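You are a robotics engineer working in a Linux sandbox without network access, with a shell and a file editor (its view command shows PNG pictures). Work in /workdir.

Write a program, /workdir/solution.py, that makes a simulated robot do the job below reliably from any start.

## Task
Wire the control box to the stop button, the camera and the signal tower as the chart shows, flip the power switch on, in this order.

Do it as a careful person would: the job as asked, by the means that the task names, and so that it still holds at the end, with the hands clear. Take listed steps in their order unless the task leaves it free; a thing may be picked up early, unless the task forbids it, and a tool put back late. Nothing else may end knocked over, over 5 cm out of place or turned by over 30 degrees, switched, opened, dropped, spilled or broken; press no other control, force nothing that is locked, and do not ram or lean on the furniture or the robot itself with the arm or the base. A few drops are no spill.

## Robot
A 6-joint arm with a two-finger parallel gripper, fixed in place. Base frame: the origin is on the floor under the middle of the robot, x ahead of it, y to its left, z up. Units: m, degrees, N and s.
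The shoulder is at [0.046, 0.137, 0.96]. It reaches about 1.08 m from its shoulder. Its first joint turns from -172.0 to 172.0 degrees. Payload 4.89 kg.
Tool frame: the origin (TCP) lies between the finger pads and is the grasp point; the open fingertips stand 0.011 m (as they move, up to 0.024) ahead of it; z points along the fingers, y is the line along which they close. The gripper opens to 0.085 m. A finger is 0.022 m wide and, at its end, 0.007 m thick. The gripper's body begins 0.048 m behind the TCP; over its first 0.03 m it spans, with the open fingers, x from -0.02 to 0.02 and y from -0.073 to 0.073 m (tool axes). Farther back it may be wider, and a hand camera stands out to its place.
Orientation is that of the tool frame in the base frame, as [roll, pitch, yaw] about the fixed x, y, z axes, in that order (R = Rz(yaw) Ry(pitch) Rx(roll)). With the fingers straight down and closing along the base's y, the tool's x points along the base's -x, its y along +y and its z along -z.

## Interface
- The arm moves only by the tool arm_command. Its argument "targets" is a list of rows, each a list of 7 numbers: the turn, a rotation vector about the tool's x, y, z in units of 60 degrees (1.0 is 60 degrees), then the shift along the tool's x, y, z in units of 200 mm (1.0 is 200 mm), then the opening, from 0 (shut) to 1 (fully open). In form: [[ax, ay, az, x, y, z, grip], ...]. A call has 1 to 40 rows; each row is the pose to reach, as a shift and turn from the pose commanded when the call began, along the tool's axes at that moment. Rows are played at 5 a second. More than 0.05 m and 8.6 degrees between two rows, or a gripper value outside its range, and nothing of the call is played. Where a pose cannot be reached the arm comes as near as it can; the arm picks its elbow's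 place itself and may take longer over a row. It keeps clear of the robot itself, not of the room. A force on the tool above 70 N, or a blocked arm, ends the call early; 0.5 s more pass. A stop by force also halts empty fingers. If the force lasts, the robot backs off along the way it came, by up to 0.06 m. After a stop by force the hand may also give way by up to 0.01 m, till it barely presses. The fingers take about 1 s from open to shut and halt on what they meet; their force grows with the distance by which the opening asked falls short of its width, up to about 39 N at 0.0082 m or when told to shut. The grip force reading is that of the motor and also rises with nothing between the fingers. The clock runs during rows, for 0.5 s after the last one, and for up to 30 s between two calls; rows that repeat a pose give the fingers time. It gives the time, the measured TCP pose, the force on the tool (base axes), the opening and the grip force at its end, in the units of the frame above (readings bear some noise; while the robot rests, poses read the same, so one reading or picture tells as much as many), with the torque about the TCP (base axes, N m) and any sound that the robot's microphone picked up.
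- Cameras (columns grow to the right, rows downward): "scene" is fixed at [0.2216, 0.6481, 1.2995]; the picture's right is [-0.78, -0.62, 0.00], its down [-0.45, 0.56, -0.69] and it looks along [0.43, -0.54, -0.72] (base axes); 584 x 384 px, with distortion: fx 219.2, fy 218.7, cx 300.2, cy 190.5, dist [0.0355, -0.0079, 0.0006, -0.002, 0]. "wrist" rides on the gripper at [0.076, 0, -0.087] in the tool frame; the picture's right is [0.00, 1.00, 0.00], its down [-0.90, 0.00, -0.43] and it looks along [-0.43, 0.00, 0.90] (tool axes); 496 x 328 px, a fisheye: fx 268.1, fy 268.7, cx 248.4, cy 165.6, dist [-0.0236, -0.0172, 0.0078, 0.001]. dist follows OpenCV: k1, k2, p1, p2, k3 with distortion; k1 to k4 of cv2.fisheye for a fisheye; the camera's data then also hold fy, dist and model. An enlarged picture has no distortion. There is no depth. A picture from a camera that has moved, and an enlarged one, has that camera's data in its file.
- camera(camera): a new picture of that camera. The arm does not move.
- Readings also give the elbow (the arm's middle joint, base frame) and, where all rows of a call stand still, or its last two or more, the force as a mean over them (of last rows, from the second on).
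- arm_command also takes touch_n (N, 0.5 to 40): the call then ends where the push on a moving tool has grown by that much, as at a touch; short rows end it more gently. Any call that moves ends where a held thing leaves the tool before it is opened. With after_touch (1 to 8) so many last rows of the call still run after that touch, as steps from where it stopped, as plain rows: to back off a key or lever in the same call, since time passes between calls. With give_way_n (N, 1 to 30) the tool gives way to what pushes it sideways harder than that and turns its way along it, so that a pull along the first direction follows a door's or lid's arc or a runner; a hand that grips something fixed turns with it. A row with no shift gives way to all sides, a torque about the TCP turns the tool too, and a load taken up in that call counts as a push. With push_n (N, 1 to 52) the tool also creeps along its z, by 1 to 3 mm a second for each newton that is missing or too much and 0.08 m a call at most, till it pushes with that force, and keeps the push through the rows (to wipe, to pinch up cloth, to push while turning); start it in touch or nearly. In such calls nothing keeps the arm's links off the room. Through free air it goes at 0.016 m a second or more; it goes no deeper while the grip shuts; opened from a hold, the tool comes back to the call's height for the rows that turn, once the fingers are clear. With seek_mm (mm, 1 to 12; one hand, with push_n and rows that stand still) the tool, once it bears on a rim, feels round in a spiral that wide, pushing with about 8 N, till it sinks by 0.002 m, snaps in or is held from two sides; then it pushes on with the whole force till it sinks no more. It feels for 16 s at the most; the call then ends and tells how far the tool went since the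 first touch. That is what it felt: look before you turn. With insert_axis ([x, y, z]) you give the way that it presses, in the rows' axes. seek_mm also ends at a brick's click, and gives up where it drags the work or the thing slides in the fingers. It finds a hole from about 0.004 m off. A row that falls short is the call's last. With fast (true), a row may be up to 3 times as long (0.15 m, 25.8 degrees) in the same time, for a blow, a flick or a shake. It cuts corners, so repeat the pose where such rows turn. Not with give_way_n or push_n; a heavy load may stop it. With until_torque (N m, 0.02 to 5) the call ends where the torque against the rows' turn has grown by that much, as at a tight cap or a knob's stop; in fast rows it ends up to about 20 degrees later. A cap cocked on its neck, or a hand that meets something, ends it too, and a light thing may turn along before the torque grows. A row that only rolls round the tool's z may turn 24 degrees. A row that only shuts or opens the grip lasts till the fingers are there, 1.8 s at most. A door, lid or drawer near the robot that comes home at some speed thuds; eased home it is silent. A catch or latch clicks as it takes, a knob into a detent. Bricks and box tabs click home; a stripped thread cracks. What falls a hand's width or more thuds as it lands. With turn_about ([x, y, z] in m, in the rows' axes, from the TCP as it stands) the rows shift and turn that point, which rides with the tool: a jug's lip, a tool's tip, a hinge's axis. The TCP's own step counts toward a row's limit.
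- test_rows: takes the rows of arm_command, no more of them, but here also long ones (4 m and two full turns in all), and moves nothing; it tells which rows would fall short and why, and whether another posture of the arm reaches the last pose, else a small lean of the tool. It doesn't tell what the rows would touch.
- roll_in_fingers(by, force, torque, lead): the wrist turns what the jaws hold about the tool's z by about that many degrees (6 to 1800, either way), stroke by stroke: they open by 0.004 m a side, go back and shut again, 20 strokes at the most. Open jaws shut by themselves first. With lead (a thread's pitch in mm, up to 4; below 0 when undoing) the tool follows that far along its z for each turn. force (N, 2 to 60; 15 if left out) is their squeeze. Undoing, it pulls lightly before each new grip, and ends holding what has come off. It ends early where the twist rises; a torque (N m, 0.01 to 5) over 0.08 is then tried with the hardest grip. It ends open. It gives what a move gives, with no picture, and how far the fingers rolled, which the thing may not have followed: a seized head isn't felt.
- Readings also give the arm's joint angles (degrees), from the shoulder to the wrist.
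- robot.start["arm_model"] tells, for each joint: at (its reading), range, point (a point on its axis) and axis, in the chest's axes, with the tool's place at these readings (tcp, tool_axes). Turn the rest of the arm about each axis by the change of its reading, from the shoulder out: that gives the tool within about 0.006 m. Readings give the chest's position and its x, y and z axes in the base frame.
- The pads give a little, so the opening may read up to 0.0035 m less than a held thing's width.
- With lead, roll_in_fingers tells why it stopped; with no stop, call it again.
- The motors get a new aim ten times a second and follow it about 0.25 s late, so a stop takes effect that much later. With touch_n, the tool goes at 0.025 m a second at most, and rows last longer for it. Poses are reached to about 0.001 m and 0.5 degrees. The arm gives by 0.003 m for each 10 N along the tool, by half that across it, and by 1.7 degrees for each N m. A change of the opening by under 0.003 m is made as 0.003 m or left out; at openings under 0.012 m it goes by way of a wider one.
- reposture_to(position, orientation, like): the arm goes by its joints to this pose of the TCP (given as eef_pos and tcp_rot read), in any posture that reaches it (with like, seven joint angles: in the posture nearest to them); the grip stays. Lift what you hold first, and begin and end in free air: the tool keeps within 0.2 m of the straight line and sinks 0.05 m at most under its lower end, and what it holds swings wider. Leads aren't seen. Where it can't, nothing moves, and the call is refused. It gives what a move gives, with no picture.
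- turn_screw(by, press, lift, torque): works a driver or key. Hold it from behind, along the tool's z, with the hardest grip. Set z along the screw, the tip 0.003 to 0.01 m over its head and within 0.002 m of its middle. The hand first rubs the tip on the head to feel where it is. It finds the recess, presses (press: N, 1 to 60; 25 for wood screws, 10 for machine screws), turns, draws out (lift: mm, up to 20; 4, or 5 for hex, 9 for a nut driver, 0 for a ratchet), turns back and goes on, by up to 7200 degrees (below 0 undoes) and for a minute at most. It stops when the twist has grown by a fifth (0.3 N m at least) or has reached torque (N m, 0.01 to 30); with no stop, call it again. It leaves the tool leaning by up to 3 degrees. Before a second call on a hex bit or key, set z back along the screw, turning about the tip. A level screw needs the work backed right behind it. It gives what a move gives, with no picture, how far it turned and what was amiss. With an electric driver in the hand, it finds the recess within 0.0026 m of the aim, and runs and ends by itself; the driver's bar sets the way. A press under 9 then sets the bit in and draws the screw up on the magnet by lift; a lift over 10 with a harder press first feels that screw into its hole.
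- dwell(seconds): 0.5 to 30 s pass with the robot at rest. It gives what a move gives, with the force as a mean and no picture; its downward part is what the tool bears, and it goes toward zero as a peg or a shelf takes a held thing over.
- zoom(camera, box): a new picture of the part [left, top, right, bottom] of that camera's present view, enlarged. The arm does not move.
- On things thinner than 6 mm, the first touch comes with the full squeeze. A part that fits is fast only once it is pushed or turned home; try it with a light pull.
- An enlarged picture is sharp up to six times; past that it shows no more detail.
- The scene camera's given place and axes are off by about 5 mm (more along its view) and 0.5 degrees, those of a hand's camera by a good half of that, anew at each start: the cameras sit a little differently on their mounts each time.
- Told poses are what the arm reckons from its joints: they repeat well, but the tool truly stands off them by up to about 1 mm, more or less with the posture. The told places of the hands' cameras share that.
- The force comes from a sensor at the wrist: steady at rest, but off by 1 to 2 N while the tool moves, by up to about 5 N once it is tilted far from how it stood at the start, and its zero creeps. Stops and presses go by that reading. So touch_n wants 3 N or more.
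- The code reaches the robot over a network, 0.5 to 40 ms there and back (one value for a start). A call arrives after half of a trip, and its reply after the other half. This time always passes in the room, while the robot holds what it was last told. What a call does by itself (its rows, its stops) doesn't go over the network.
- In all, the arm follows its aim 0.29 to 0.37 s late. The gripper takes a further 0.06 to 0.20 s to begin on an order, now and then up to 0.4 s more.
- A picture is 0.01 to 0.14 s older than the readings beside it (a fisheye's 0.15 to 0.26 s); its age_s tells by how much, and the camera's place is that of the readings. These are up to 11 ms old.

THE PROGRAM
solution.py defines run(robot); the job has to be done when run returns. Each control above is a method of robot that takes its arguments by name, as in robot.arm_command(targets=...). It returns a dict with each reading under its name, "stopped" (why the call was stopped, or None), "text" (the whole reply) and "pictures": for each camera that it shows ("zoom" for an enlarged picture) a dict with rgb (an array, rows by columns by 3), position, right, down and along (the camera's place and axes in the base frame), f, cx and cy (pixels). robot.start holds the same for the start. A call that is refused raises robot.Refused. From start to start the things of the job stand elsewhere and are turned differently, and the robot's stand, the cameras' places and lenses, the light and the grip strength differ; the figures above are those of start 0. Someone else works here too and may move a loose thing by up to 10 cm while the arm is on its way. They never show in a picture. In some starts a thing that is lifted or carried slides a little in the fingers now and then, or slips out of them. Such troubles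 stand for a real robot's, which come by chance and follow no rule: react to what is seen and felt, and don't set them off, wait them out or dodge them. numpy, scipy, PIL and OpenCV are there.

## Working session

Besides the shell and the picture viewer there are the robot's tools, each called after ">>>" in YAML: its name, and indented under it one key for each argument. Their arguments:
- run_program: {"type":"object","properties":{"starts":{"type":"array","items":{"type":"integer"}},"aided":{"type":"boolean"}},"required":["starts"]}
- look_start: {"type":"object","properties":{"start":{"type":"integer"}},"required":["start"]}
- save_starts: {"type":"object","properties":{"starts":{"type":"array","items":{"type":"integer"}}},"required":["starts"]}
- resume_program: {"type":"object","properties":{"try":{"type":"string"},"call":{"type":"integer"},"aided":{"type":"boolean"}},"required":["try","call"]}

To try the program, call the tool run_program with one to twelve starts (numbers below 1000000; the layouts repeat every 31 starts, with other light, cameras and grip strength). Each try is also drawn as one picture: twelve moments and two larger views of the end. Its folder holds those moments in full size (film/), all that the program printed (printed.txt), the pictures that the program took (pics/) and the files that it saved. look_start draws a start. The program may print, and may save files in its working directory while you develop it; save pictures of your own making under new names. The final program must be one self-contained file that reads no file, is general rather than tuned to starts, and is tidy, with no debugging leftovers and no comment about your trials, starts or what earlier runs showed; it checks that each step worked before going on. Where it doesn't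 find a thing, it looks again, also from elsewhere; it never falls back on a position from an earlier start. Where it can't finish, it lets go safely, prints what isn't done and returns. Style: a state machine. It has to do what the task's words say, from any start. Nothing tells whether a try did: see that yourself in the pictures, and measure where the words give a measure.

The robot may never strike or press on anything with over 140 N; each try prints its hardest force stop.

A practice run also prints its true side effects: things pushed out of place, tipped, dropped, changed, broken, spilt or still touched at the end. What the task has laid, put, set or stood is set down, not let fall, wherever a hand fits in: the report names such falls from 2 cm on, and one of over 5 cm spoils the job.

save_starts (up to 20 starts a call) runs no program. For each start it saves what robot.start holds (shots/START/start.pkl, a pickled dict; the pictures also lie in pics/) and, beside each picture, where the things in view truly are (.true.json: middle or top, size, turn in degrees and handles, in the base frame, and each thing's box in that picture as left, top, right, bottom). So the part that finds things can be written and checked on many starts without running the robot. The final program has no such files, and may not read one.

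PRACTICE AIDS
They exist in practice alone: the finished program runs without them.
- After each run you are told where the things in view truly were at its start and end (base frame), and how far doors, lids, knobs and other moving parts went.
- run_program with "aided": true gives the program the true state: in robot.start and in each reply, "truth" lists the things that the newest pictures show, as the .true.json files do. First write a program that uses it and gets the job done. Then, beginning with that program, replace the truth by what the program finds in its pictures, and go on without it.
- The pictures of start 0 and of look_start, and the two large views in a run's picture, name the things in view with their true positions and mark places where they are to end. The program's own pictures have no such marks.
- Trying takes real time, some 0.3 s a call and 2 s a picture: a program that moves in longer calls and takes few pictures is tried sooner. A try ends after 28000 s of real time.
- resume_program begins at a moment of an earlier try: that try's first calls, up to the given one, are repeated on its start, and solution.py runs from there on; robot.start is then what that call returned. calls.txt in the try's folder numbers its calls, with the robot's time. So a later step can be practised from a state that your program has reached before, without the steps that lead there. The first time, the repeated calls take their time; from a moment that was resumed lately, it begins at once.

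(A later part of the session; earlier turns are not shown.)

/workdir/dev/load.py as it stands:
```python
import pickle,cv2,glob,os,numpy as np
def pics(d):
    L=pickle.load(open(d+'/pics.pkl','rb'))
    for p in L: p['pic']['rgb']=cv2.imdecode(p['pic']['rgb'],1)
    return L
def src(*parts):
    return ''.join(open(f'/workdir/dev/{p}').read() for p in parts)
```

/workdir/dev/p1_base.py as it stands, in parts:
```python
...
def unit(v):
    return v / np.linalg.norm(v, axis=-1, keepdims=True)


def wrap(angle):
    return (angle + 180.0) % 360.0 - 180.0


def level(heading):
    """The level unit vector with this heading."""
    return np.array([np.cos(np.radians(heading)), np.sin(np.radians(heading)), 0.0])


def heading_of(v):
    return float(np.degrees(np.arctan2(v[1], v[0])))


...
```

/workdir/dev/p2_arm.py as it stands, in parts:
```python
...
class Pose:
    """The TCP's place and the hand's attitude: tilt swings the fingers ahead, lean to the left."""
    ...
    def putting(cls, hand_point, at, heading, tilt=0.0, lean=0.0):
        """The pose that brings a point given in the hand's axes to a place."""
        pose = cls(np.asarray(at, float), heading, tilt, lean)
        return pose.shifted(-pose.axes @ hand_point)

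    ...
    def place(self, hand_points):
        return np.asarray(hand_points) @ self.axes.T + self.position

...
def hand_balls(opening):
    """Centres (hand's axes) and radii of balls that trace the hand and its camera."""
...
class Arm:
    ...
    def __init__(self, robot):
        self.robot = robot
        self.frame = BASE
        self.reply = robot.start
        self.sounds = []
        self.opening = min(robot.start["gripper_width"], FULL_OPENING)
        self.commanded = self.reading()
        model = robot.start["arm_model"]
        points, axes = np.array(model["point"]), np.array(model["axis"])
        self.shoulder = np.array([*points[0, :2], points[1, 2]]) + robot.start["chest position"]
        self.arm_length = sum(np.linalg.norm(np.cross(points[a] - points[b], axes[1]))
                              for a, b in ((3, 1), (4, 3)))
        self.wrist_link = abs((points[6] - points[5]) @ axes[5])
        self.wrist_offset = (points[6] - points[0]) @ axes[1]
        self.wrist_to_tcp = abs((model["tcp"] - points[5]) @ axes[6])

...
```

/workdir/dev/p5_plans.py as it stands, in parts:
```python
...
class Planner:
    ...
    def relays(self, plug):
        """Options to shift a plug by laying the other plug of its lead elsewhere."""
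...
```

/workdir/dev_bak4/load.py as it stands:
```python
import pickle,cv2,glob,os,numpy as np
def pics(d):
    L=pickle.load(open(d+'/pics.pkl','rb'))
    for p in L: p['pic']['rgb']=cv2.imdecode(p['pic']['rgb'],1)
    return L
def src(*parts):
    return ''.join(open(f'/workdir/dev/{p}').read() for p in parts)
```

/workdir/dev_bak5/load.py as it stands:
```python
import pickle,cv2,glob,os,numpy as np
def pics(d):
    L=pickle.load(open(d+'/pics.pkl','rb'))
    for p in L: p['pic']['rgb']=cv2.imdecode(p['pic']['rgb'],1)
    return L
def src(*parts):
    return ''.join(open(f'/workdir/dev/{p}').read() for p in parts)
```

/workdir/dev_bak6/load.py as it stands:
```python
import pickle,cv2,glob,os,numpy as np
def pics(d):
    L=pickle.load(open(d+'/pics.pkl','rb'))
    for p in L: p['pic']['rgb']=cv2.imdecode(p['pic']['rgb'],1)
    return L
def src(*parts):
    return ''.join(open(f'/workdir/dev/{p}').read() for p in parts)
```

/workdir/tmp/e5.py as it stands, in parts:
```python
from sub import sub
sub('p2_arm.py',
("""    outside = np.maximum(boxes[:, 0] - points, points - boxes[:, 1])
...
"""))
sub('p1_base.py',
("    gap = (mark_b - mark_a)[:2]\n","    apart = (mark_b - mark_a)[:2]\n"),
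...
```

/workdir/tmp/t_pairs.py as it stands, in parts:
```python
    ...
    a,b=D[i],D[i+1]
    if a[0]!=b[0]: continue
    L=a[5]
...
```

View /workdir/tmp/a.png

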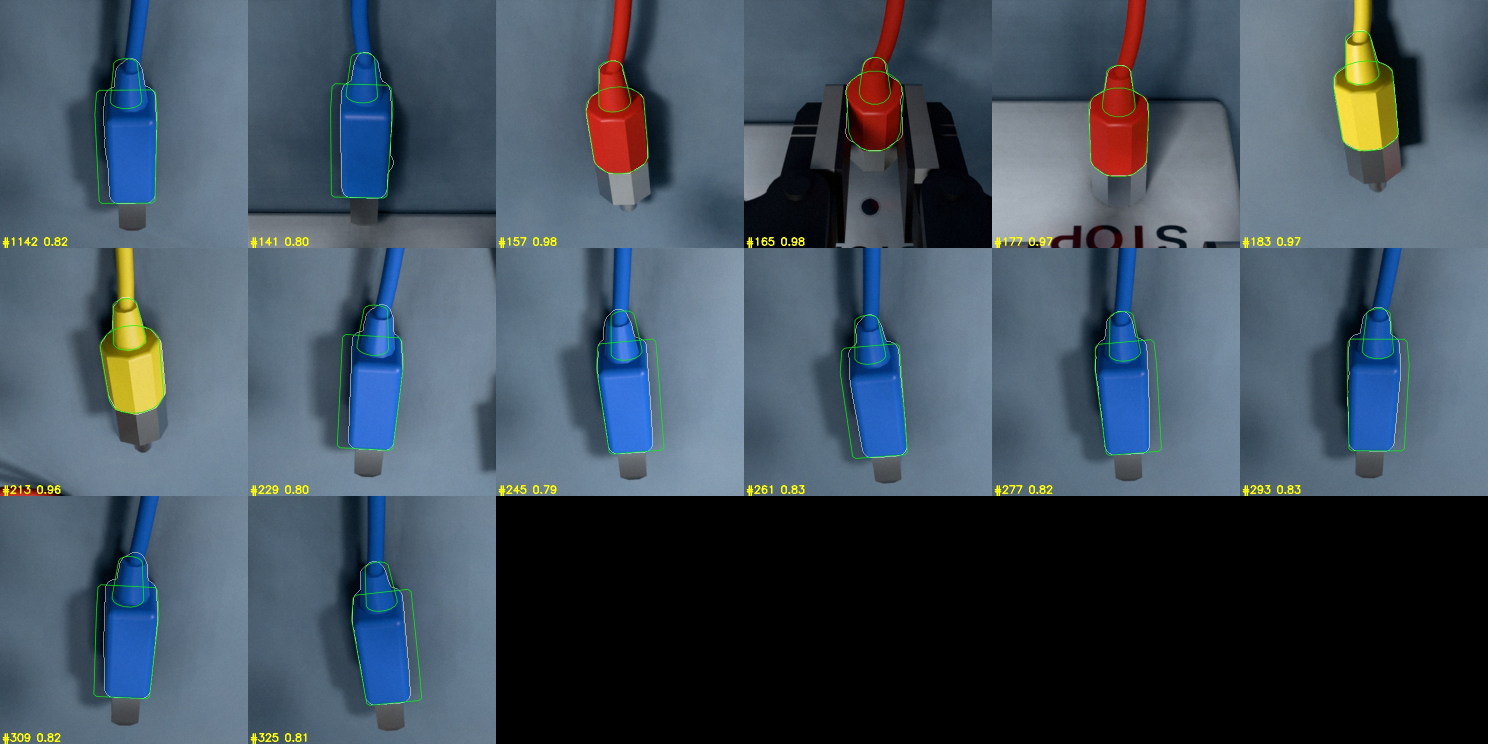

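```bash
cd /workdir
cat dev/ex_roll.py; python3 - <<'EOF'
import sys;sys.path[:0]=['/workdir/dev','/workdir/tmp']
from load import *
P=pics('/workdir/runs/023_start29')
for p in P:
    if p['n']<230 and p['cam']=='wrist' and p['truth']:
        print(p['n'],[(round(t['centre'][0],2),round(t['centre'][2],3),t['tilt']) for t in p['truth'] if t['name']=='blue plug'])
print([t for t in P[-1]['truth'] if t['name']=='blue plug'])
ims=[p['pic']['rgb'][...,::-1] for p in P if p['n'] in (26,141,229,245)]
Q=pics('/workdir/runs/023_start3')
ims+=[p['pic']['rgb'][...,::-1] for p in Q if p.get('guess') and p['guess'][0]=='blue'][:4]
cv2.imwrite('/workdir/tmp/a.png',np.vstack([np.hstack([cv2.resize(i,(400,400)) for i in ims[k:k+4]]) for k in (0,4)]))
EOF
grep -h 'fit blue' runs/0*/log.txt | grep -o 'tilt=[0-9]*' | sort | uniq -c | sort -k1nr | head -40 | tr '\n' ' '
```

```text
# ---- dev: lay a blue plug down rolled, to see whether it stays so
_plan = [60.0, 60.0]
_set_down = Job.set_down
def _sd(self):
    if self.held.colour == 'blue' and _plan:
        lean = _plan.pop(0) * (1 if self.robot.start['eef_pos'][0] * 1e4 % 2 < 1 else -1)
        p = self.held_plug()
        pose = Pose.putting(self.held.position, [*p.position[:2], 0.034], p.heading, self.arm.pose.tilt, lean)
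        log('   ROLL', lean, min(pose.place(hand_balls(0.03)[0])[:, 2] - hand_balls(0.03)[1]))
        self.arm.move(pose.shifted(Z * 0.02), pose, step=0.01, touch=6.0)
        self.held = None
        self.arm.set_opening(0.03)
        self.arm.move(self.arm.pose.shifted(Z * 0.08))
        return
    return _set_down(self)
Job.set_down = _sd
_map = Job.map_table
def _mt(self, picture):
    _map(self, picture)
    log('   BLUE', [(np.round(self.arm.frame.from_base(t['centre']), 3), t['yaw'], t['tilt'], t['foot_top_z']) for t in self.robot.truth if t['name'] == 'blue plug'])
Job.map_table = _mt
MOST_OVERVIEWS = 9
2 [(0.29, 0.746, 90), (0.7, 0.746, 90)]
4 [(0.29, 0.746, 90), (0.7, 0.746, 90)]
6 [(0.29, 0.746, 90), (0.7, 0.746, 90)]
8 [(0.29, 0.746, 90), (0.7, 0.746, 90)]
10 [(0.29, 0.746, 90), (0.7, 0.746, 90)]
12 [(0.29, 0.746, 90), (0.7, 0.746, 90)]
14 [(0.29, 0.746, 90), (0.7, 0.746, 90)]
16 [(0.29, 0.746, 90), (0.7, 0.746, 90)]
18 [(0.29, 0.746, 90), (0.7, 0.746, 90)]
40 [(0.27, 0.746, 90), (0.65, 0.747, 90)]
54 [(0.18, 0.746, 90), (0.52, 0.747, 89)]
80 [(0.18, 0.746, 90), (0.51, 0.748, 85)]
94 [(0.18, 0.746, 90), (0.41, 0.749, 79)]
108 [(0.18, 0.746, 90), (0.5, 0.749, 80)]
122 [(0.18, 0.746, 90), (0.42, 0.749, 80)]
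138 [(0.17, 0.748, 90), (0.37, 0.748, 90)]
154 [(0.43, 0.748, 90), (0.83, 0.748, 90)]
180 [(0.43, 0.748, 90), (0.83, 0.748, 90)]
196 [(0.43, 0.748, 90), (0.83, 0.748, 90)]
210 [(0.43, 0.748, 90), (0.83, 0.748, 90)]
226 [(0.43, 0.748, 90), (0.83, 0.748, 90)]
[{'name': 'blue plug', 'centre': [0.414, 0.586, 0.748], 'size': [0.016, 0.013, 0.053], 'yaw': 15.0, 'tilt': 90, 'foot_top_z': [0.74, 0.756]}, {'name': 'blue plug', 'centre': [0.811, 0.493, 0.748], 'size': [0.016, 0.013, 0.053], 'yaw': -87.0, 'tilt': 90, 'foot_top_z': [0.74, 0.756]}]
    569 tilt=90      49 tilt=91      47 tilt=89       9 tilt=88       9 tilt=93       7 tilt=92       3 tilt=95       2 tilt=87       2 tilt=94       1 tilt=79       1 tilt=82       1 tilt=85       1 tilt=86 Traceback (most recent call last):
  File "<stdin>", line 11, in <module>
    return _nx.concatenate(arrs, 0, dtype=dtype, casting=casting)
           ~~~~~~~~~~~~~~~^^^^^^^^^^^^^^^^^^^^^^^^^^^^^^^^^^^^^^^
ValueError: all the input array dimensions except for the concatenation axis must match exactly, but along dimension 1, the array at index 0 has size 1600 and the array at index 1 has size 1200
```

View /workdir/tmp/a.png

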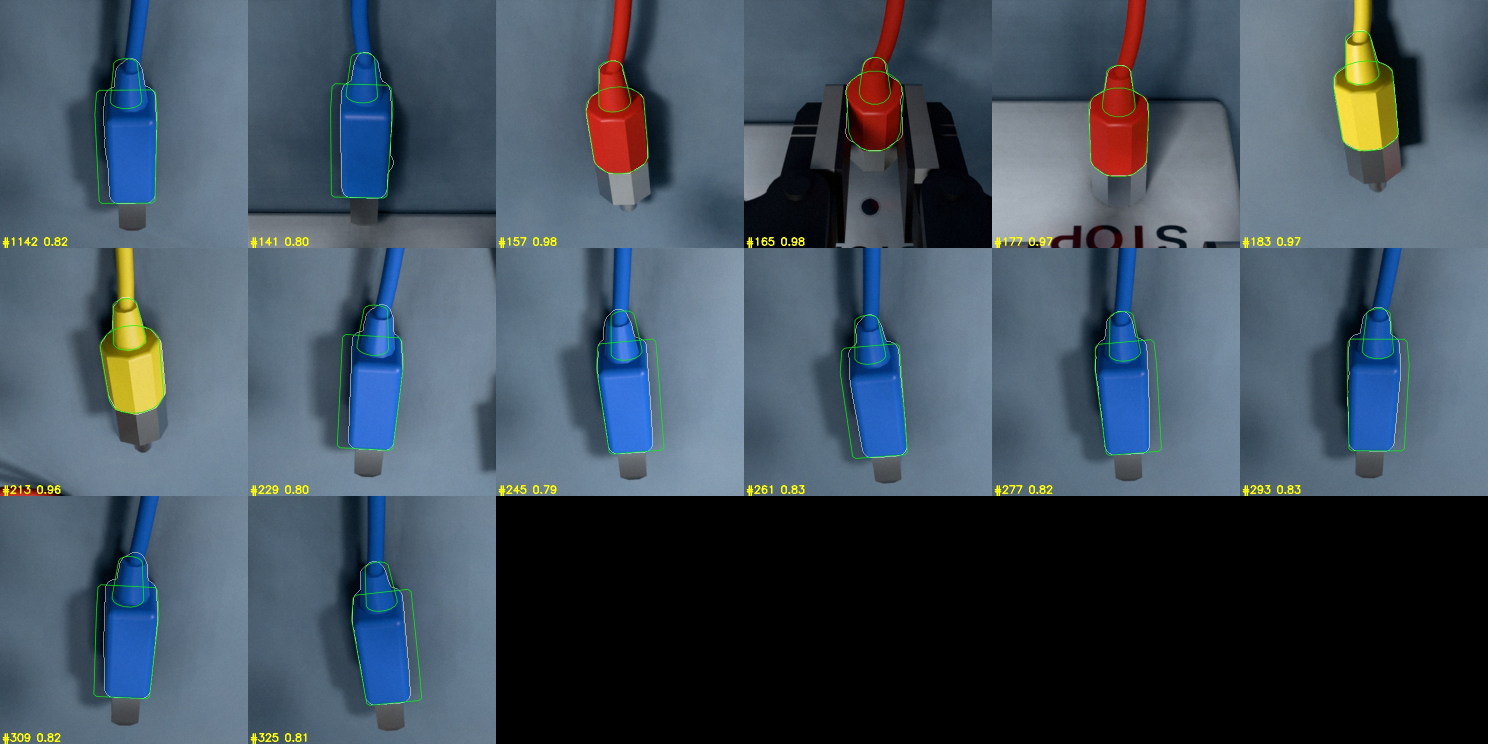

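```bash
cd /workdir; python3 - <<'EOF'
import sys;sys.path[:0]=['/workdir/dev','/workdir/tmp']
from load import *
P=pics('/workdir/runs/023_start29')
ims=[p['pic']['rgb'][...,::-1] for p in P if p['n'] in (141,229,245)]+[p['pic']['rgb'][...,::-1] for p in P if p.get('guess') and p['guess'][0]=='blue'][:1]
Q=pics('/workdir/runs/023_start3')
ims+=[p['pic']['rgb'][...,::-1] for p in Q if p.get('guess') and p['guess'][0]=='blue'][:4]
ims+=[ims[-1]]*(8-len(ims))
cv2.imwrite('/workdir/tmp/a.png',np.vstack([np.hstack([cv2.resize(i,(380,380)) for i in ims[k:k+4]]) for k in (0,4)]))
EOF
awk '/^#122 /,/^#138 /' runs/023_start29/log.txt | cut -c1-150 | grep -v 'plug?'; grep -h -E 'BLUE|ROLL' runs/018_start1[26]/log.txt | sed 's/array//g;s/  */ /g' | cut -c1-190
```

```text
#122 camera
   map ['OUT'] {'red': [(-61, -99, 40)], 'blue': [(-315, -219, 150), (-77, -63, 89)], 'yellow': [(-93, -181, 180), (376, -211, -10)]}
STATE choose
STATE plan_grasp
STATE hover_over_plug
#123 t=324.2 rows=4 p=[0.5142, 0.5827, 1.0259] r=[-179.9, -5.3, -90.0] F=[-0.16, -0.17, 0.11] w=0.0232 j7=-47.0 el=57.5   
#124 t=327.0 rows=11 p=[0.4322, 0.5954, 0.8279] r=[-179.9, 0.0, -139.8] F=[0.42, 0.02, 0.07] w=0.0232 j7=6.8 el=85.7   
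#125 zoom
   fit red 0.88 [-61.8 -99.7   7.4] 41.9 moved [0.3 0.  0. ] TRUE-est [-0.4 -1.2  0.6] dh=1.1 tilt=90 pitch=-0.5
STATE take_plug
#126 t=328.2 rows=2 p=[0.4325, 0.5959, 0.7979] r=[-179.9, -0.1, -138.2] F=[0.3, 0.4, 0.0] w=0.0232 j7=5.2 el=86.5   
#127 t=329.6 rows=2 p=[0.4323, 0.596, 0.7794] r=[-179.9, -0.1, -138.2] F=[0.2, 0.1, 0.2] w=0.0232 j7=5.2 el=86.9   
#128 t=331.6 rows=7 p=[0.4329, 0.5961, 0.7691] r=[-179.9, 0.0, -138.2] F=[0.8, -0.5, 2.4] w=0.0232 j7=5.2 el=87.1   
   short 0.9
#129 t=332.5 rows=1 p=[0.4328, 0.5961, 0.7692] r=[-180.0, -0.1, -138.2] F=[0.5, 0.0, 1.3] w=0.0232 j7=5.2 el=87.1   
#130 t=334.3 rows=4 p=[0.4329, 0.596, 0.7696] r=[-180.0, -0.1, -138.2] F=[0.44, -0.34, 1.42] w=0.0148 j7=5.2 el=87.1   
STATE lay_plug
#131 t=339.6 rows=8 p=[0.3669, 0.5917, 0.8133] r=[-179.9, -0.1, -138.2] F=[0.5, -0.2, -0.3] w=0.0148 j7=9.2 el=93.3   
#132 t=341.5 rows=4 p=[0.3668, 0.5917, 0.7811] r=[-179.9, -0.1, -138.2] F=[0.5, 0.0, 0.3] w=0.0148 j7=9.2 el=94.2   
#133 t=343.6 rows=7 p=[0.3668, 0.5918, 0.7697] r=[-180.0, -0.1, -138.2] F=[0.6, 0.0, 2.5] w=0.0148 j7=9.2 el=94.4   
#134 t=345.4 rows=4 p=[0.3668, 0.5916, 0.7688] r=[-180.0, -0.1, -138.2] F=[0.5, 0.03, 0.58] w=0.0264 j7=9.2 el=94.4   
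STATE look_over
#135 t=349.0 rows=5 p=[0.3664, 0.5912, 0.8296] r=[-180.0, -0.1, -138.2] F=[0.36, 0.29, 0.07] w=0.0264 j7=9.2 el=92.8   
#136 t=360.2 rows=11 p=[0.5137, 0.5825, 1.0258] r=[-179.8, -5.5, -90.2] F=[0.37, -0.42, -0.21] w=0.0264 j7=-46.7 el=57.5   
#137 t=362.5 rows=4 p=[0.5137, 0.5825, 1.0258] r=[-179.8, -5.5, -90.2] F=[0.4, -0.38, -0.18] w=0.0847 j7=-46.7 el=57.5   
#138 camera
 BLUE [(([-0.188, -0.131, 0.005]), 88.0, 90, [0.74, 0.753]), (([ 0.221, -0.143, 0.005]), -92.0, 90, [0.74, 0.753])]
 BLUE [(([-0.188, -0.131, 0.006]), 88.0, 90, [0.74, 0.753]), (([ 0.221, -0.143, 0.006]), -92.0, 90, [0.74, 0.753])]
 ROLL 60.0 0.011143485956510428
 BLUE [(([-0.064, -0.138, 0.006]), 83.0, 90, [0.74, 0.753]), (([ 0.344, -0.145, 0.006]), -86.0, 90, [0.74, 0.753])]
 BLUE [(([-0.064, -0.138, 0.006]), 83.0, 90, [0.74, 0.753]), (([ 0.344, -0.145, 0.006]), -86.0, 90, [0.74, 0.753])]
 BLUE [(([-0.064, -0.138, 0.006]), 83.0, 90, [0.74, 0.753]), (([ 0.344, -0.145, 0.006]), -86.0, 90, [0.74, 0.753])]
 BLUE [(([-0.064, -0.138, 0.006]), 83.0, 90, [0.74, 0.753]), (([ 0.344, -0.145, 0.006]), -86.0, 90, [0.74, 0.753])]
 BLUE [(([-0.064, -0.138, 0.006]), 83.0, 90, [0.74, 0.753]), (([ 0.344, -0.145, 0.006]), -86.0, 90, [0.74, 0.753])]
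 BLUE [(([-0.064, -0.138, 0.006]), 83.0, 90, [0.74, 0.753]), (([ 0.344, -0.145, 0.006]), -86.0, 90, [0.74, 0.753])]
 BLUE [(([-0.04 , -0.014, 0.04 ]), 0.0, 90, [0.773, 0.787]), (([ 0.292, -0.153, 0.006]), -87.0, 90, [0.74, 0.753])]
 BLUE [(([-0.04 , -0.014, 0.04 ]), 0.0, 90, [0.773, 0.787]), (([ 0.14 , -0.014, 0.04 ]), 0.0, 90, [0.773, 0.787])]
 BLUE [(([-0.223, -0.148, 0.005]), 86.0, 90, [0.74, 0.753]), (([ 0.185, -0.174, 0.005]), -94.0, 90, [0.74, 0.753])]
 BLUE [(([-0.222, -0.148, 0.006]), 86.0, 90, [0.74, 0.753]), (([ 0.186, -0.174, 0.006]), -94.0, 90, [0.74, 0.753])]
 ROLL -60.0 0.011340304256720356
 ROLL -60.0 0.011306581652828988
 BLUE [(([-0.068, -0.155, 0.006]), 87.0, 90, [0.74, 0.753]), (([ 0.338, -0.166, 0.006]), -84.0, 90, [0.74, 0.753])]
 BLUE [(([-0.068, -0.155, 0.006]), 87.0, 90, [0.74, 0.753]), (([ 0.338, -0.166, 0.006]), -84.0, 90, [0.74, 0.753])]
 BLUE [(([-0.068, -0.155, 0.006]), 87.0, 90, [0.74, 0.753]), (([ 0.338, -0.166, 0.006]), -84.0, 90, [0.74, 0.753])]
 BLUE [(([-0.04 , -0.014, 0.04 ]), 0.0, 90, [0.773, 0.787]), (([ 0.289, -0.172, 0.006]), -92.0, 90, [0.74, 0.753])]
 BLUE [(([-0.04 , -0.014, 0.04 ]), 0.0, 90, [0.773, 0.787]), (([ 0.14 , -0.014, 0.04 ]), 0.0, 89, [0.773, 0.787])]
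 BLUE [(([-0.04 , -0.014, 0.04 ]), 0.0, 90, [0.773, 0.787]), (([ 0.14 , -0.014, 0.04 ]), 0.0, 89, [0.773, 0.787])]
 BLUE [(([-0.04 , -0.014, 0.04 ]), 0.0, 90, [0.773, 0.787]), (([ 0.14 , -0.014, 0.04 ]), 0.0, 89, [0.773, 0.787])]
```

View /workdir/tmp/a.png

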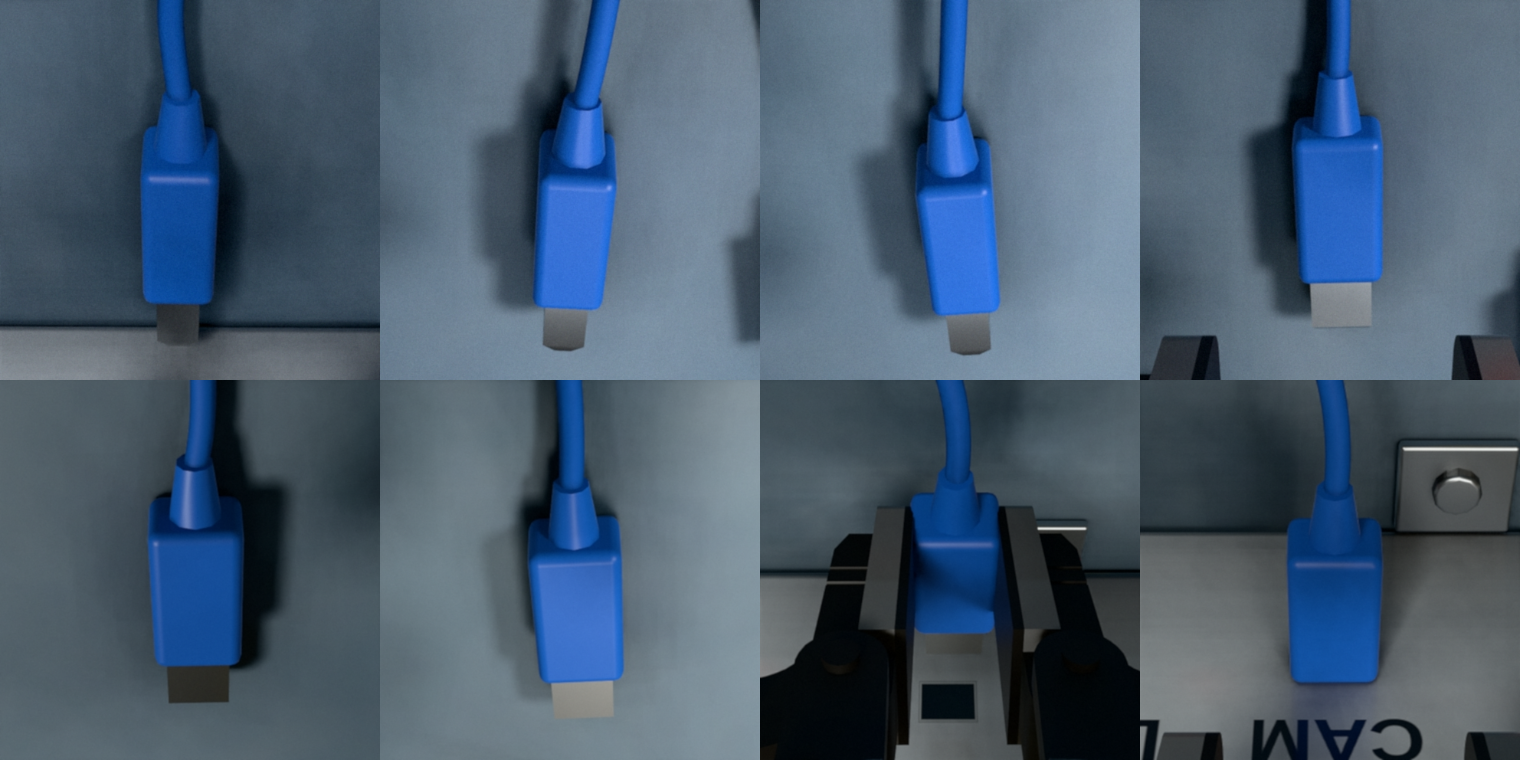

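```bash
cd /workdir; cat dev/ex_resume.py; python3 - <<'EOF'
import sys;sys.path[:0]=['/workdir/dev','/workdir/tmp']
from load import *
exec(src('p1_base.py','p2_arm.py'))
for lean in (45,50,55,60,65,70):
    print(lean,[round(float(-(Pose.putting(np.array([0,0,-0.0195]),np.zeros(3),0,t,lean).place(hand_balls(o)[0])[:,2]-hand_balls(o)[1]).min()*1e3),1) for t in (0,20) for o in (0.013,0.024,0.03)])
m=pickle.load(open('/workdir/shots/29/start.pkl','rb'))['arm_model'];print({k:np.round(v,3).tolist() for k,v in m.items()})
EOF
sed -n 222,228p runs/023_start29/calls.txt | cut -c1-140
```

```text
# ---- dev: resume in the snag of 019_start3
_run0 = _run
def _run(robot):
    robot.start = {**robot.start, "arm_model": {k: np.array(v) for k, v in {'at': [60.38, -8.18, 0.0, 103.15, 94.99, 90.01, 60.37], 'range': [[-170.0, 170.0], [-95.0, 112.0], [0.0, 0.0], [2.0, 164.0], [-66.0, 273.0], [-170.0, 170.0], [-175.0, 175.0]], 'point': [[0.06, 0.0, 0.0], [-0.06, 0.0682, 0.0], [-0.06, 0.0682, 0.0], [0.024, -0.0491, 0.4207], [0.2171, 0.2904, 0.3867], [0.1067, 0.3532, 0.3867], [0.1561, 0.4401, 0.2867]], 'axis': [[0.0, 0.0, 1.0], [-0.8693, 0.4943, 0.0], [0.0, 0.0, 0.0], [-0.8693, 0.4943, 0.0], [0.8693, -0.4943, 0.0], [-0.4943, -0.8693, -0.0003], [0.0003, 0.0001, -1.0]], 'slides': [False, False, False, False, False, False, False], 'tcp': [0.1562, 0.4401, 0.1447], 'tool_axes': [[-1.0, -0.0002, -0.0003], [-0.0002, 1.0, 0.0001], [0.0003, 0.0001, -1.0]]}.items()}, "chest position": [-0.0001, -0.0002, 0.96]}
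    job = Job(robot)
    job.survey = Survey(Frame(np.array([0.4448235602771694, 0.6949205755449193, 0.7397153864043892]), -0.11432335242713626)); job.survey.mount = np.array([-0.002247303340435174, 0.0011283536460659116, -0.0055443735672832, -0.00019446322679068513, 0.0048585281956507655, 0.0023928842778229297]); job.survey.table_height = 0.74
    job.arm.frame = job.survey.frame
    job.seated["STOP"] = job.home("STOP")
    job.find_rig = FIRST(job)
    job.choose = lambda: None
    job.run()
def FIRST(job):
    return job.look_over
45 [13.6, 17.2, 19.0, 16.1, 19.7, 21.5]
50 [14.2, 18.1, 20.2, 16.4, 20.4, 22.4]
55 [14.6, 18.9, 21.1, 16.6, 20.9, 23.1]
60 [14.9, 19.5, 21.9, 16.7, 21.2, 23.6]
65 [19.9, 21.5, 24.0, 25.1, 26.4, 28.1]
70 [29.2, 30.6, 31.3, 33.4, 34.8, 35.5]
222 591.8 s arm_command
223 595.4 s arm_command
224 607.0 s arm_command
225 609.2 s arm_command
226 609.3 s camera
227 612.6 s arm_command
228 616.8 s arm_commandTraceback (most recent call last):
  File "<stdin>", line 6, in <module>
    return _wrapfunc(a, 'round', decimals=decimals, out=out)
    return _wrapit(obj, method, *args, **kwds)
    result = getattr(arr, method)(*args, **kwds)
numpy._core._exceptions._UFuncOutputCastingError: Cannot cast ufunc 'multiply' output from dtype('float64') to dtype('bool') with casting rule 'same_kind'
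```

```bash
cd /workdir; for r in 13 14 5; do echo "== $r"; grep -E '^   (map|tug|sure|doubtful|relay)|SETBACK|STATE (lay_plug|let_go)' runs/023_start$r/log.txt | sed "s/'//g;s/  */ /g;s/red: \[\], //;s/STATE //;s/, /,/g;s/ 0.02[0-9]\]/]/g" | cut -c1-150 | awk '/^ map/{printf "\n%s", $0; next}{printf " |%s", $0}' | sed 's/map \[[A-Z,]*\] //' | cut -c1-210; echo; done
```

```text
== 13

 {red: [(-203,-113,180),(152,-95,0)],blue: [(-239,-195,180),(164,-183,0)],yellow: [(-71,-217,-170),(394,-169,0)]}
 {red: [(-203,-113,180),(152,-95,0)],blue: [(-239,-195,180),(164,-183,0)],yellow: [(-73,-219,-170),(394,-169,0)]} |lay_plug
 {red: [(-203,-113,180),(152,-95,0)],blue: [(-45,-187,180),(356,-129,9)],yellow: [(-69,-211,-170),(396,-165,9)]} |let_go_of_plug
 {red: [(20,-129,9)],blue: [(-45,-187,180),(356,-129,9)],yellow: [(-69,-211,-170),(396,-165,9)]} |let_go_of_plug
 {blue: [(-45,-187,180),(356,-129,9)],yellow: [(-69,-211,-170),(394,-165,9)]} |lay_plug
 {blue: [(-43,-187,180),(356,-131,9)],yellow: [(-65,-209,-170),(384,-243,-10)]} | sure 0 firm_grasp [-0.112 -0.208] | relay yellow [ 0.384 -0.244 0.007] [ 0.339 -0.229 0.007] |lay_plug
 {blue: [(-47,-187,-170),(354,-131,9)],yellow: [(-69,-211,-160),(360,-235,-10)]} |lay_plug
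 {blue: [(-49,-187,-170),(354,-131,9)],yellow: [(-73,-213,-160),(348,-247,-10)]} |lay_plug
 {blue: [(-35,-187,170),(354,-131,19)],yellow: [(-55,-211,-170),(408,-241,0)]} | sure 0 firm_grasp [-0.115 -0.191] | relay blue [ 0.354 -0.132 0.006] [ 0.279 -0.177 0.006] |lay_plug
 {blue: [(-41,-183,170),(288,-175,50)],yellow: [(-57,-211,-170),(408,-241,0)]} | sure 0 firm_grasp [-0.117 -0.186] | relay blue [ 0.288 -0.176 0.006] [ 0.213 -0.176 0.006] |lay_plug
 {blue: [(-43,-177,160),(218,-177,70)],yellow: [(-57,-211,180),(410,-241,0)]} |let_go_of_plug
 {blue: [(240,-201,9)],yellow: [(-59,-211,-170),(408,-241,-10)]} |let_go_of_plug
 {blue: [],yellow: [(-39,-201,-160),(406,-243,-10)]} | sure 0 firm_grasp [-0.06 -0.167] | tug yellow [ 0.004 -0.188] [-0.016 -0.153]
 {blue: [],yellow: [(-61,-165,-170),(390,-239,-19)]} |lay_plug
 {blue: [],yellow: [(-79,-249,-160),(362,-229,-19)]} | sure 0 firm_grasp [-0.08 -0.18] | tug yellow [-0.038 -0.231] [-0.038 -0.161]
 {blue: [],yellow: [(-75,-181,-149),(362,-229,-19)]} | sure 0 firm_grasp [-0.131 -0.192] | relay yellow [ 0.362 -0.23 0.007] [ 0.302 -0.11 0.007] |lay_plug
 {blue: [],yellow: [(-85,-193,-149),(310,-111,-30)]} | sure 0 firm_grasp [-0.139 -0.197] | relay yellow [ 0.31 -0.112 0.007] [ 0.265 -0.172 0.007] |lay_plug
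 {blue: [],yellow: [(-85,-191,-149),(274,-173,-50)]} | sure 0 light_grasp [-0.13 -0.188] | relay yellow [ 0.274 -0.174 0.007] [ 0.229 -0.219 0.007] |lay_plug
 {blue: [],yellow: [(-89,-189,-149),(238,-219,-69)]} |let_go_of_plug
 {blue: [],yellow: [(-97,-193,-160)]} |let_go_of_plug
 {blue: [],yellow: []}

== 14

 {red: [(-261,-111,-170),(88,-33,9)],blue: [(-147,-159,-170),(248,-73,9)],yellow: [(-177,-207,-170),(288,-159,0)]}
 {red: [(-261,-111,-170),(88,-33,9)],blue: [(-147,-161,-170),(248,-73,9)],yellow: [(-177,-207,-170),(288,-159,0)]} |lay_plug
 {red: [(-261,-111,-170),(88,-33,9)],blue: [(-31,-151,170),(370,-159,0)],yellow: [(-177,-207,-170),(290,-153,9)]} |let_go_of_plug
 {red: [(12,-69,29)],blue: [(-31,-151,170),(370,-159,0)],yellow: [(-177,-207,-170),(290,-153,9)]} |let_go_of_plug
 {blue: [(-31,-151,170),(370,-159,0)],yellow: [(-177,-209,-170),(290,-153,9)]} |lay_plug
 {blue: [(-21,-157,160),(370,-163,9)],yellow: [(-69,-195,180),(396,-239,-10)]} |lay_plug
 {blue: [(-23,-157,160),(370,-163,9)],yellow: [(-77,-243,180),(386,-235,-19)]} |let_go_of_plug
 {blue: [(286,-179,0)],yellow: [(-79,-245,-170),(376,-233,-19)]} |let_go_of_plug
 {blue: [],yellow: [(-83,-237,-160),(358,-233,-10)]} | sure 0 firm_grasp [-0.082 -0.198] | tug yellow [-0.04 -0.219] [-0.04 -0.179]
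 {blue: [],yellow: [(-83,-199,-149),(362,-233,-10)]} | sure 0 firm_grasp [-0.127 -0.195] | relay yellow [ 0.362 -0.234 0.007] [ 0.317 -0.249 0.007] |lay_plug
 {blue: [],yellow: [(-91,-199,-149),(326,-251,-10)]} |lay_plug
 {blue: [],yellow: [(-61,-187,-170),(392,-241,-10)]} |lay_plug
 {blue: [],yellow: [(-77,-245,-160),(364,-229,-19)]} |lay_plug
 {blue: [],yellow: [(-55,-213,-149),(380,-233,-19)]} | sure 0 firm_grasp [-0.176 -0.206] | relay yellow [ 0.38 -0.234 0.007] [ 0.26 -0.234 0.007] |lay_plug
 {blue: [],yellow: [(-83,-213,-120),(268,-231,-30)]} |lay_plug
 {blue: [],yellow: [(-57,-203,-160),(394,-245,-10)]} |let_go_of_plug
 {blue: [],yellow: [(384,-245,-19)]} |let_go_of_plug
 {blue: [],yellow: []}

== 5

 {red: [(-289,-65,-170),(62,-21,0)],blue: [(-179,-27,160),(210,-143,-19)],yellow: [(-279,-165,-170),(170,-33,19)]}
 {red: [(-289,-65,-170),(64,-21,0)],blue: [(-179,-27,160),(210,-143,-19)],yellow: [(-279,-165,-170),(170,-33,19)]} | sure 0 firm_grasp [ 0.202 -0.091] | tug yellow [ 0.107 -0.055] [ 0.142 -0.116]
 {red: [(-289,-65,-170),(64,-21,0)],blue: [(-179,-27,160),(214,-143,-10)],yellow: [(-255,-181,-170),(202,-83,29)]} |lay_plug
 {red: [(-289,-65,-170),(62,-21,0)],blue: [(-179,-27,160),(214,-143,-10)],yellow: [(-71,-181,170),(394,-241,0)]} |lay_plug
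 {red: [(-289,-65,-170),(64,-21,0)],blue: [(-49,-73,160),(340,-159,0)],yellow: [(-69,-181,170),(394,-243,-10)]} | sure 0 firm_grasp [ 0.011 -0.05 ] | relay red [-0.29 -0.066 0.007] [-0.305 -0.216 0.007] |lay_pl
 {red: [(-315,-219,-160),(-19,-19,29)],blue: [(-49,-73,160),(340,-159,0)],yellow: [(-71,-181,170),(394,-243,-10)]} | sure 0 firm_grasp [-0.046 -0.14 ] | tug red [-0.138 -0.12] [-0.138 -0.26]
 {red: [(-337,-245,160),(-89,-119,80)],blue: [(-51,-125,-170),(340,-159,0)],yellow: [(-69,-181,170),(394,-241,0)]} | sure 0 firm_grasp [-0.03 -0.089] | relay red [-0.338 -0.246 0.007] [-0.278 -0.216 0.007] |lay
 {red: [(-287,-217,140),(-93,-119,89)],blue: [(-51,-125,-170),(340,-159,0)],yellow: [(-69,-181,170),(394,-241,0)]} | sure 0 firm_grasp [-0.128 -0.142] | relay red [-0.288 -0.218 0.007] [-0.318 -0.248 0.007] |la
 {red: [(-325,-249,150),(-89,-119,80)],blue: [(-51,-125,-170),(340,-159,0)],yellow: [(-69,-181,170),(394,-243,-10)]} |let_go_of_plug
 {red: [(-89,-119,59)],blue: [(-51,-125,-170),(340,-159,0)],yellow: [(-69,-181,170),(394,-243,-10)]} | sure 0 firm_grasp [-0.125 -0.1 ] | tug red [-0.113 -0.16] [-0.148 -0.14]
 {red: [(-119,-101,59)],blue: [(-51,-125,-170),(340,-161,0)],yellow: [(-71,-181,170),(394,-243,-10)]} |let_go_of_plug
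 {blue: [(-51,-125,-170),(340,-161,0)],yellow: [(-71,-181,170),(394,-243,-10)]} |lay_plug
 {blue: [(-51,-125,-170),(340,-159,0)],yellow: [(-77,-245,180),(388,-241,0)]} |let_go_of_plug
 {blue: [(288,-165,0)],yellow: [(-75,-245,180),(388,-241,0)]} |let_go_of_plug
 {blue: [],yellow: [(-75,-245,180),(388,-241,0)]} |let_go_of_plug
 {blue: [],yellow: [(378,-243,-10)]} |let_go_of_plug
 {blue: [],yellow: []}
```

```bash
cd /workdir; cp tmp/pairs.pkl tmp/pairs_old.pkl; python3 tmp/ov_data.py; sed -i "s/    if a\[0\]!=b\[0\]: continue/    if a[0]!=b[0] or not a[0].startswith(sys.argv[1]) or (a[0]=='023_start29' and a[1]>260): continue/" tmp/t_pairs.py; python3 tmp/t_pairs.py 023; cat > tmp/t_model3.py <<'EOF'
import sys,re,time;sys.path[:0]=['/workdir/dev','/workdir/tmp']
from load import *
exec(src('p1_base.py','p2_arm.py','p3_sockets.py','p4_leads.py','p5_plans.py'))
P=pickle.load(open('/workdir/tmp/pairs.pkl','rb'))+pickle.load(open('/workdir/tmp/pairs_old.pkl','rb'))
def pred(o,axial,hk):
    kind,d,n,c,p,g,cord,x,h,y,h2=o
    x=x*[1,1,0]
    span=np.linalg.norm(x-p)
    far=g+span*unit(x-g)
    ax=level(h)
    far=far+axial*(x+ax*((far-x)@ax)-far)
    share=np.interp(span,(0.05,0.25),(1,0))
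    e=share*(x+g-p)+(1-share)*far
    return e,h+hk*wrap(heading_of(e-g)-heading_of(x-p)),span-np.linalg.norm(x-g),span
for a in [(0,1),(0.5,1),(1,1),(1,0.5)]:
    R=[]
    for o in P:
        e,h,push,length=pred(o,*a)
        R.append((np.linalg.norm((e-o[9])[:2]),abs(wrap(h-o[10])),push,length,abs((e-o[9])[1])))
    R=np.array(R)
    s=f'{a}: '
    for name,m in (('short',R[:,3]<0.11),('mid',(R[:,3]>=0.11)&(R[:,3]<0.22)),('longpull',(R[:,3]>=0.22)&(R[:,2]<=0)),('longpush',(R[:,3]>=0.22)&(R[:,2]>0))):
        s+=f'{name}({m.sum()}) {np.median(R[m,0])*1e3:.0f}/{np.percentile(R[m,0],90)*1e3:.0f} y{np.percentile(R[m,4],90)*1e3:.0f}mm {np.median(R[m,1]):.0f}/{np.percentile(R[m,1],90):.0f}d | '
    print(s)
for kind in ('lay','tug'):
  for lo,hi in ((-0.3,-0.1),(-0.1,-0.05),(-0.05,-0.02),(0.02,0.05),(0.05,0.08),(0.08,0.2)):
    L=[]
    for o in P:
        e,h,push,length=pred(o,0,1)
        if o[0]==kind and length>0.22 and lo<push<=hi:
            d=(e-o[7])[:2]; L.append(((o[9]-o[7])[:2]@d)/(d@d))
    if L: print(kind,lo,hi,len(L),np.round(np.percentile(L,[5,50,95]),2))
EOF
python3 tmp/t_model3.py
```

```text
1062
88 40
(0, 1): short(48) 4/16 y8mm 5/11d | mid(38) 12/33 y25mm 7/26d | longpull(156) 8/24 y18mm 6/20d | longpush(75) 16/41 y21mm 9/26d | 
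(0.5, 1): short(48) 5/12 y7mm 5/12d | mid(38) 10/29 y15mm 8/22d | longpull(156) 6/20 y11mm 6/19d | longpush(75) 12/37 y11mm 9/24d | 
(1, 1): short(48) 4/12 y9mm 5/13d | mid(38) 10/27 y18mm 10/21d | longpull(156) 7/36 y31mm 6/19d | longpush(75) 12/37 y20mm 9/25d | 
(1, 0.5): short(48) 4/12 y9mm 7/13d | mid(38) 10/27 y18mm 10/31d | longpull(156) 7/36 y31mm 7/17d | longpush(75) 12/37 y20mm 9/26d | 
lay -0.3 -0.1 64 [0.87 1.01 1.05]
lay -0.1 -0.05 27 [0.41 1.01 1.09]
lay -0.05 -0.02 6 [0.35 1.1  1.19]
lay 0.02 0.05 14 [0.08 0.31 0.95]
lay 0.05 0.08 4 [-0.05  0.06  0.44]
lay 0.08 0.2 4 [0.28 0.7  0.98]
tug -0.1 -0.05 6 [0.93 1.01 1.04]
tug -0.05 -0.02 5 [0.7  0.98 1.09]
tug 0.02 0.05 20 [0.33 0.85 1.07]
tug 0.05 0.08 10 [0.39 0.52 0.81]
tug 0.08 0.2 4 [0.33 0.81 0.96]
```

```bash
cd /workdir && ls && ls dev tmp runs | head -150 && wc -l dev/p*.py && cat dev/build.sh
```

```text
dev
dev_bak4
dev_bak5
dev_bak6
pics
runs
shots
solution.py
start0
tmp
dev:
build.sh
ex1.py
ex2.py
ex3.py
ex4.py
ex5.py
ex6.py
ex7.py
ex8.py
ex_resume.py
ex_roll.py
faults.py
hook.py
lib0.py
load.py
p1_base.py
p2_arm.py
p3_sockets.py
p4_leads.py
p5_plans.py
p6_job.py
truths.py

runs:
002_start1
004_start0
005_start0
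006_start0
007_start0
008_start0
009_start0
010_start0
011_start14
011_start25
011_start4
011_start5
011_start6
011_start8
012_start11
012_start13
012_start19
012_start24
012_start3
012_start7
013_start0
014_start1
014_start13
014_start19
014_start25
015_start11
015_start14
015_start15
015_start2
015_start24
015_start26
015_start27
015_start29
015_start3
015_start4
015_start5
015_start7
016_start10
016_start12
016_start16
016_start17
016_start18
016_start20
016_start21
016_start22
016_start23
016_start6
016_start8
016_start9
017_start15
017_start19
017_start24
017_start25
017_start27
017_start28
017_start29
017_start30
017_start5
017_start9
018_start12
018_start16
019_start11
019_start12
019_start14
019_start15
019_start19
019_start24
019_start25
019_start29
019_start3
019_start30
019_start5
019_start9
020_start3
021_start3
022_start34
022_start36
022_start40
022_start42
022_start44
022_start45
022_start46
022_start50
022_start55
022_start56
022_start60
022_start61
023_start13
023_start14
023_start15
023_start19
023_start23
023_start24
023_start25
023_start29
023_start3
023_start30
023_start5
023_start9

tmp:
a.png
b.png
e1.py
e2.py
e3.py
e4.py
e5.py
first.txt
held_data.py
ov.pkl
ov_data.py
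p4_old.py
pairs.pkl
pairs_old.pkl
plan_after.txt
plan_before.txt
rs.py
s0.png
s1.png
s2.png
sheet.py
sub.py
sum.py
t1.py
  242 dev/p1_base.py
  243 dev/p2_arm.py
   98 dev/p3_sockets.py
  301 dev/p4_leads.py
  282 dev/p5_plans.py
  586 dev/p6_job.py
 1752 total
#!/bin/bash
# build.sh dev | final
cd /workdir/dev
if [ "$1" = dev ]; then cat p[1-9]_*.py hook.py $2 > ../solution.py
else cat p[1-9]_*.py | grep -v '# dev$' > ../solution.py; fi
python3 -m py_compile ../solution.py && wc -l ../solution.py; rm -rf ../__pycache__
```

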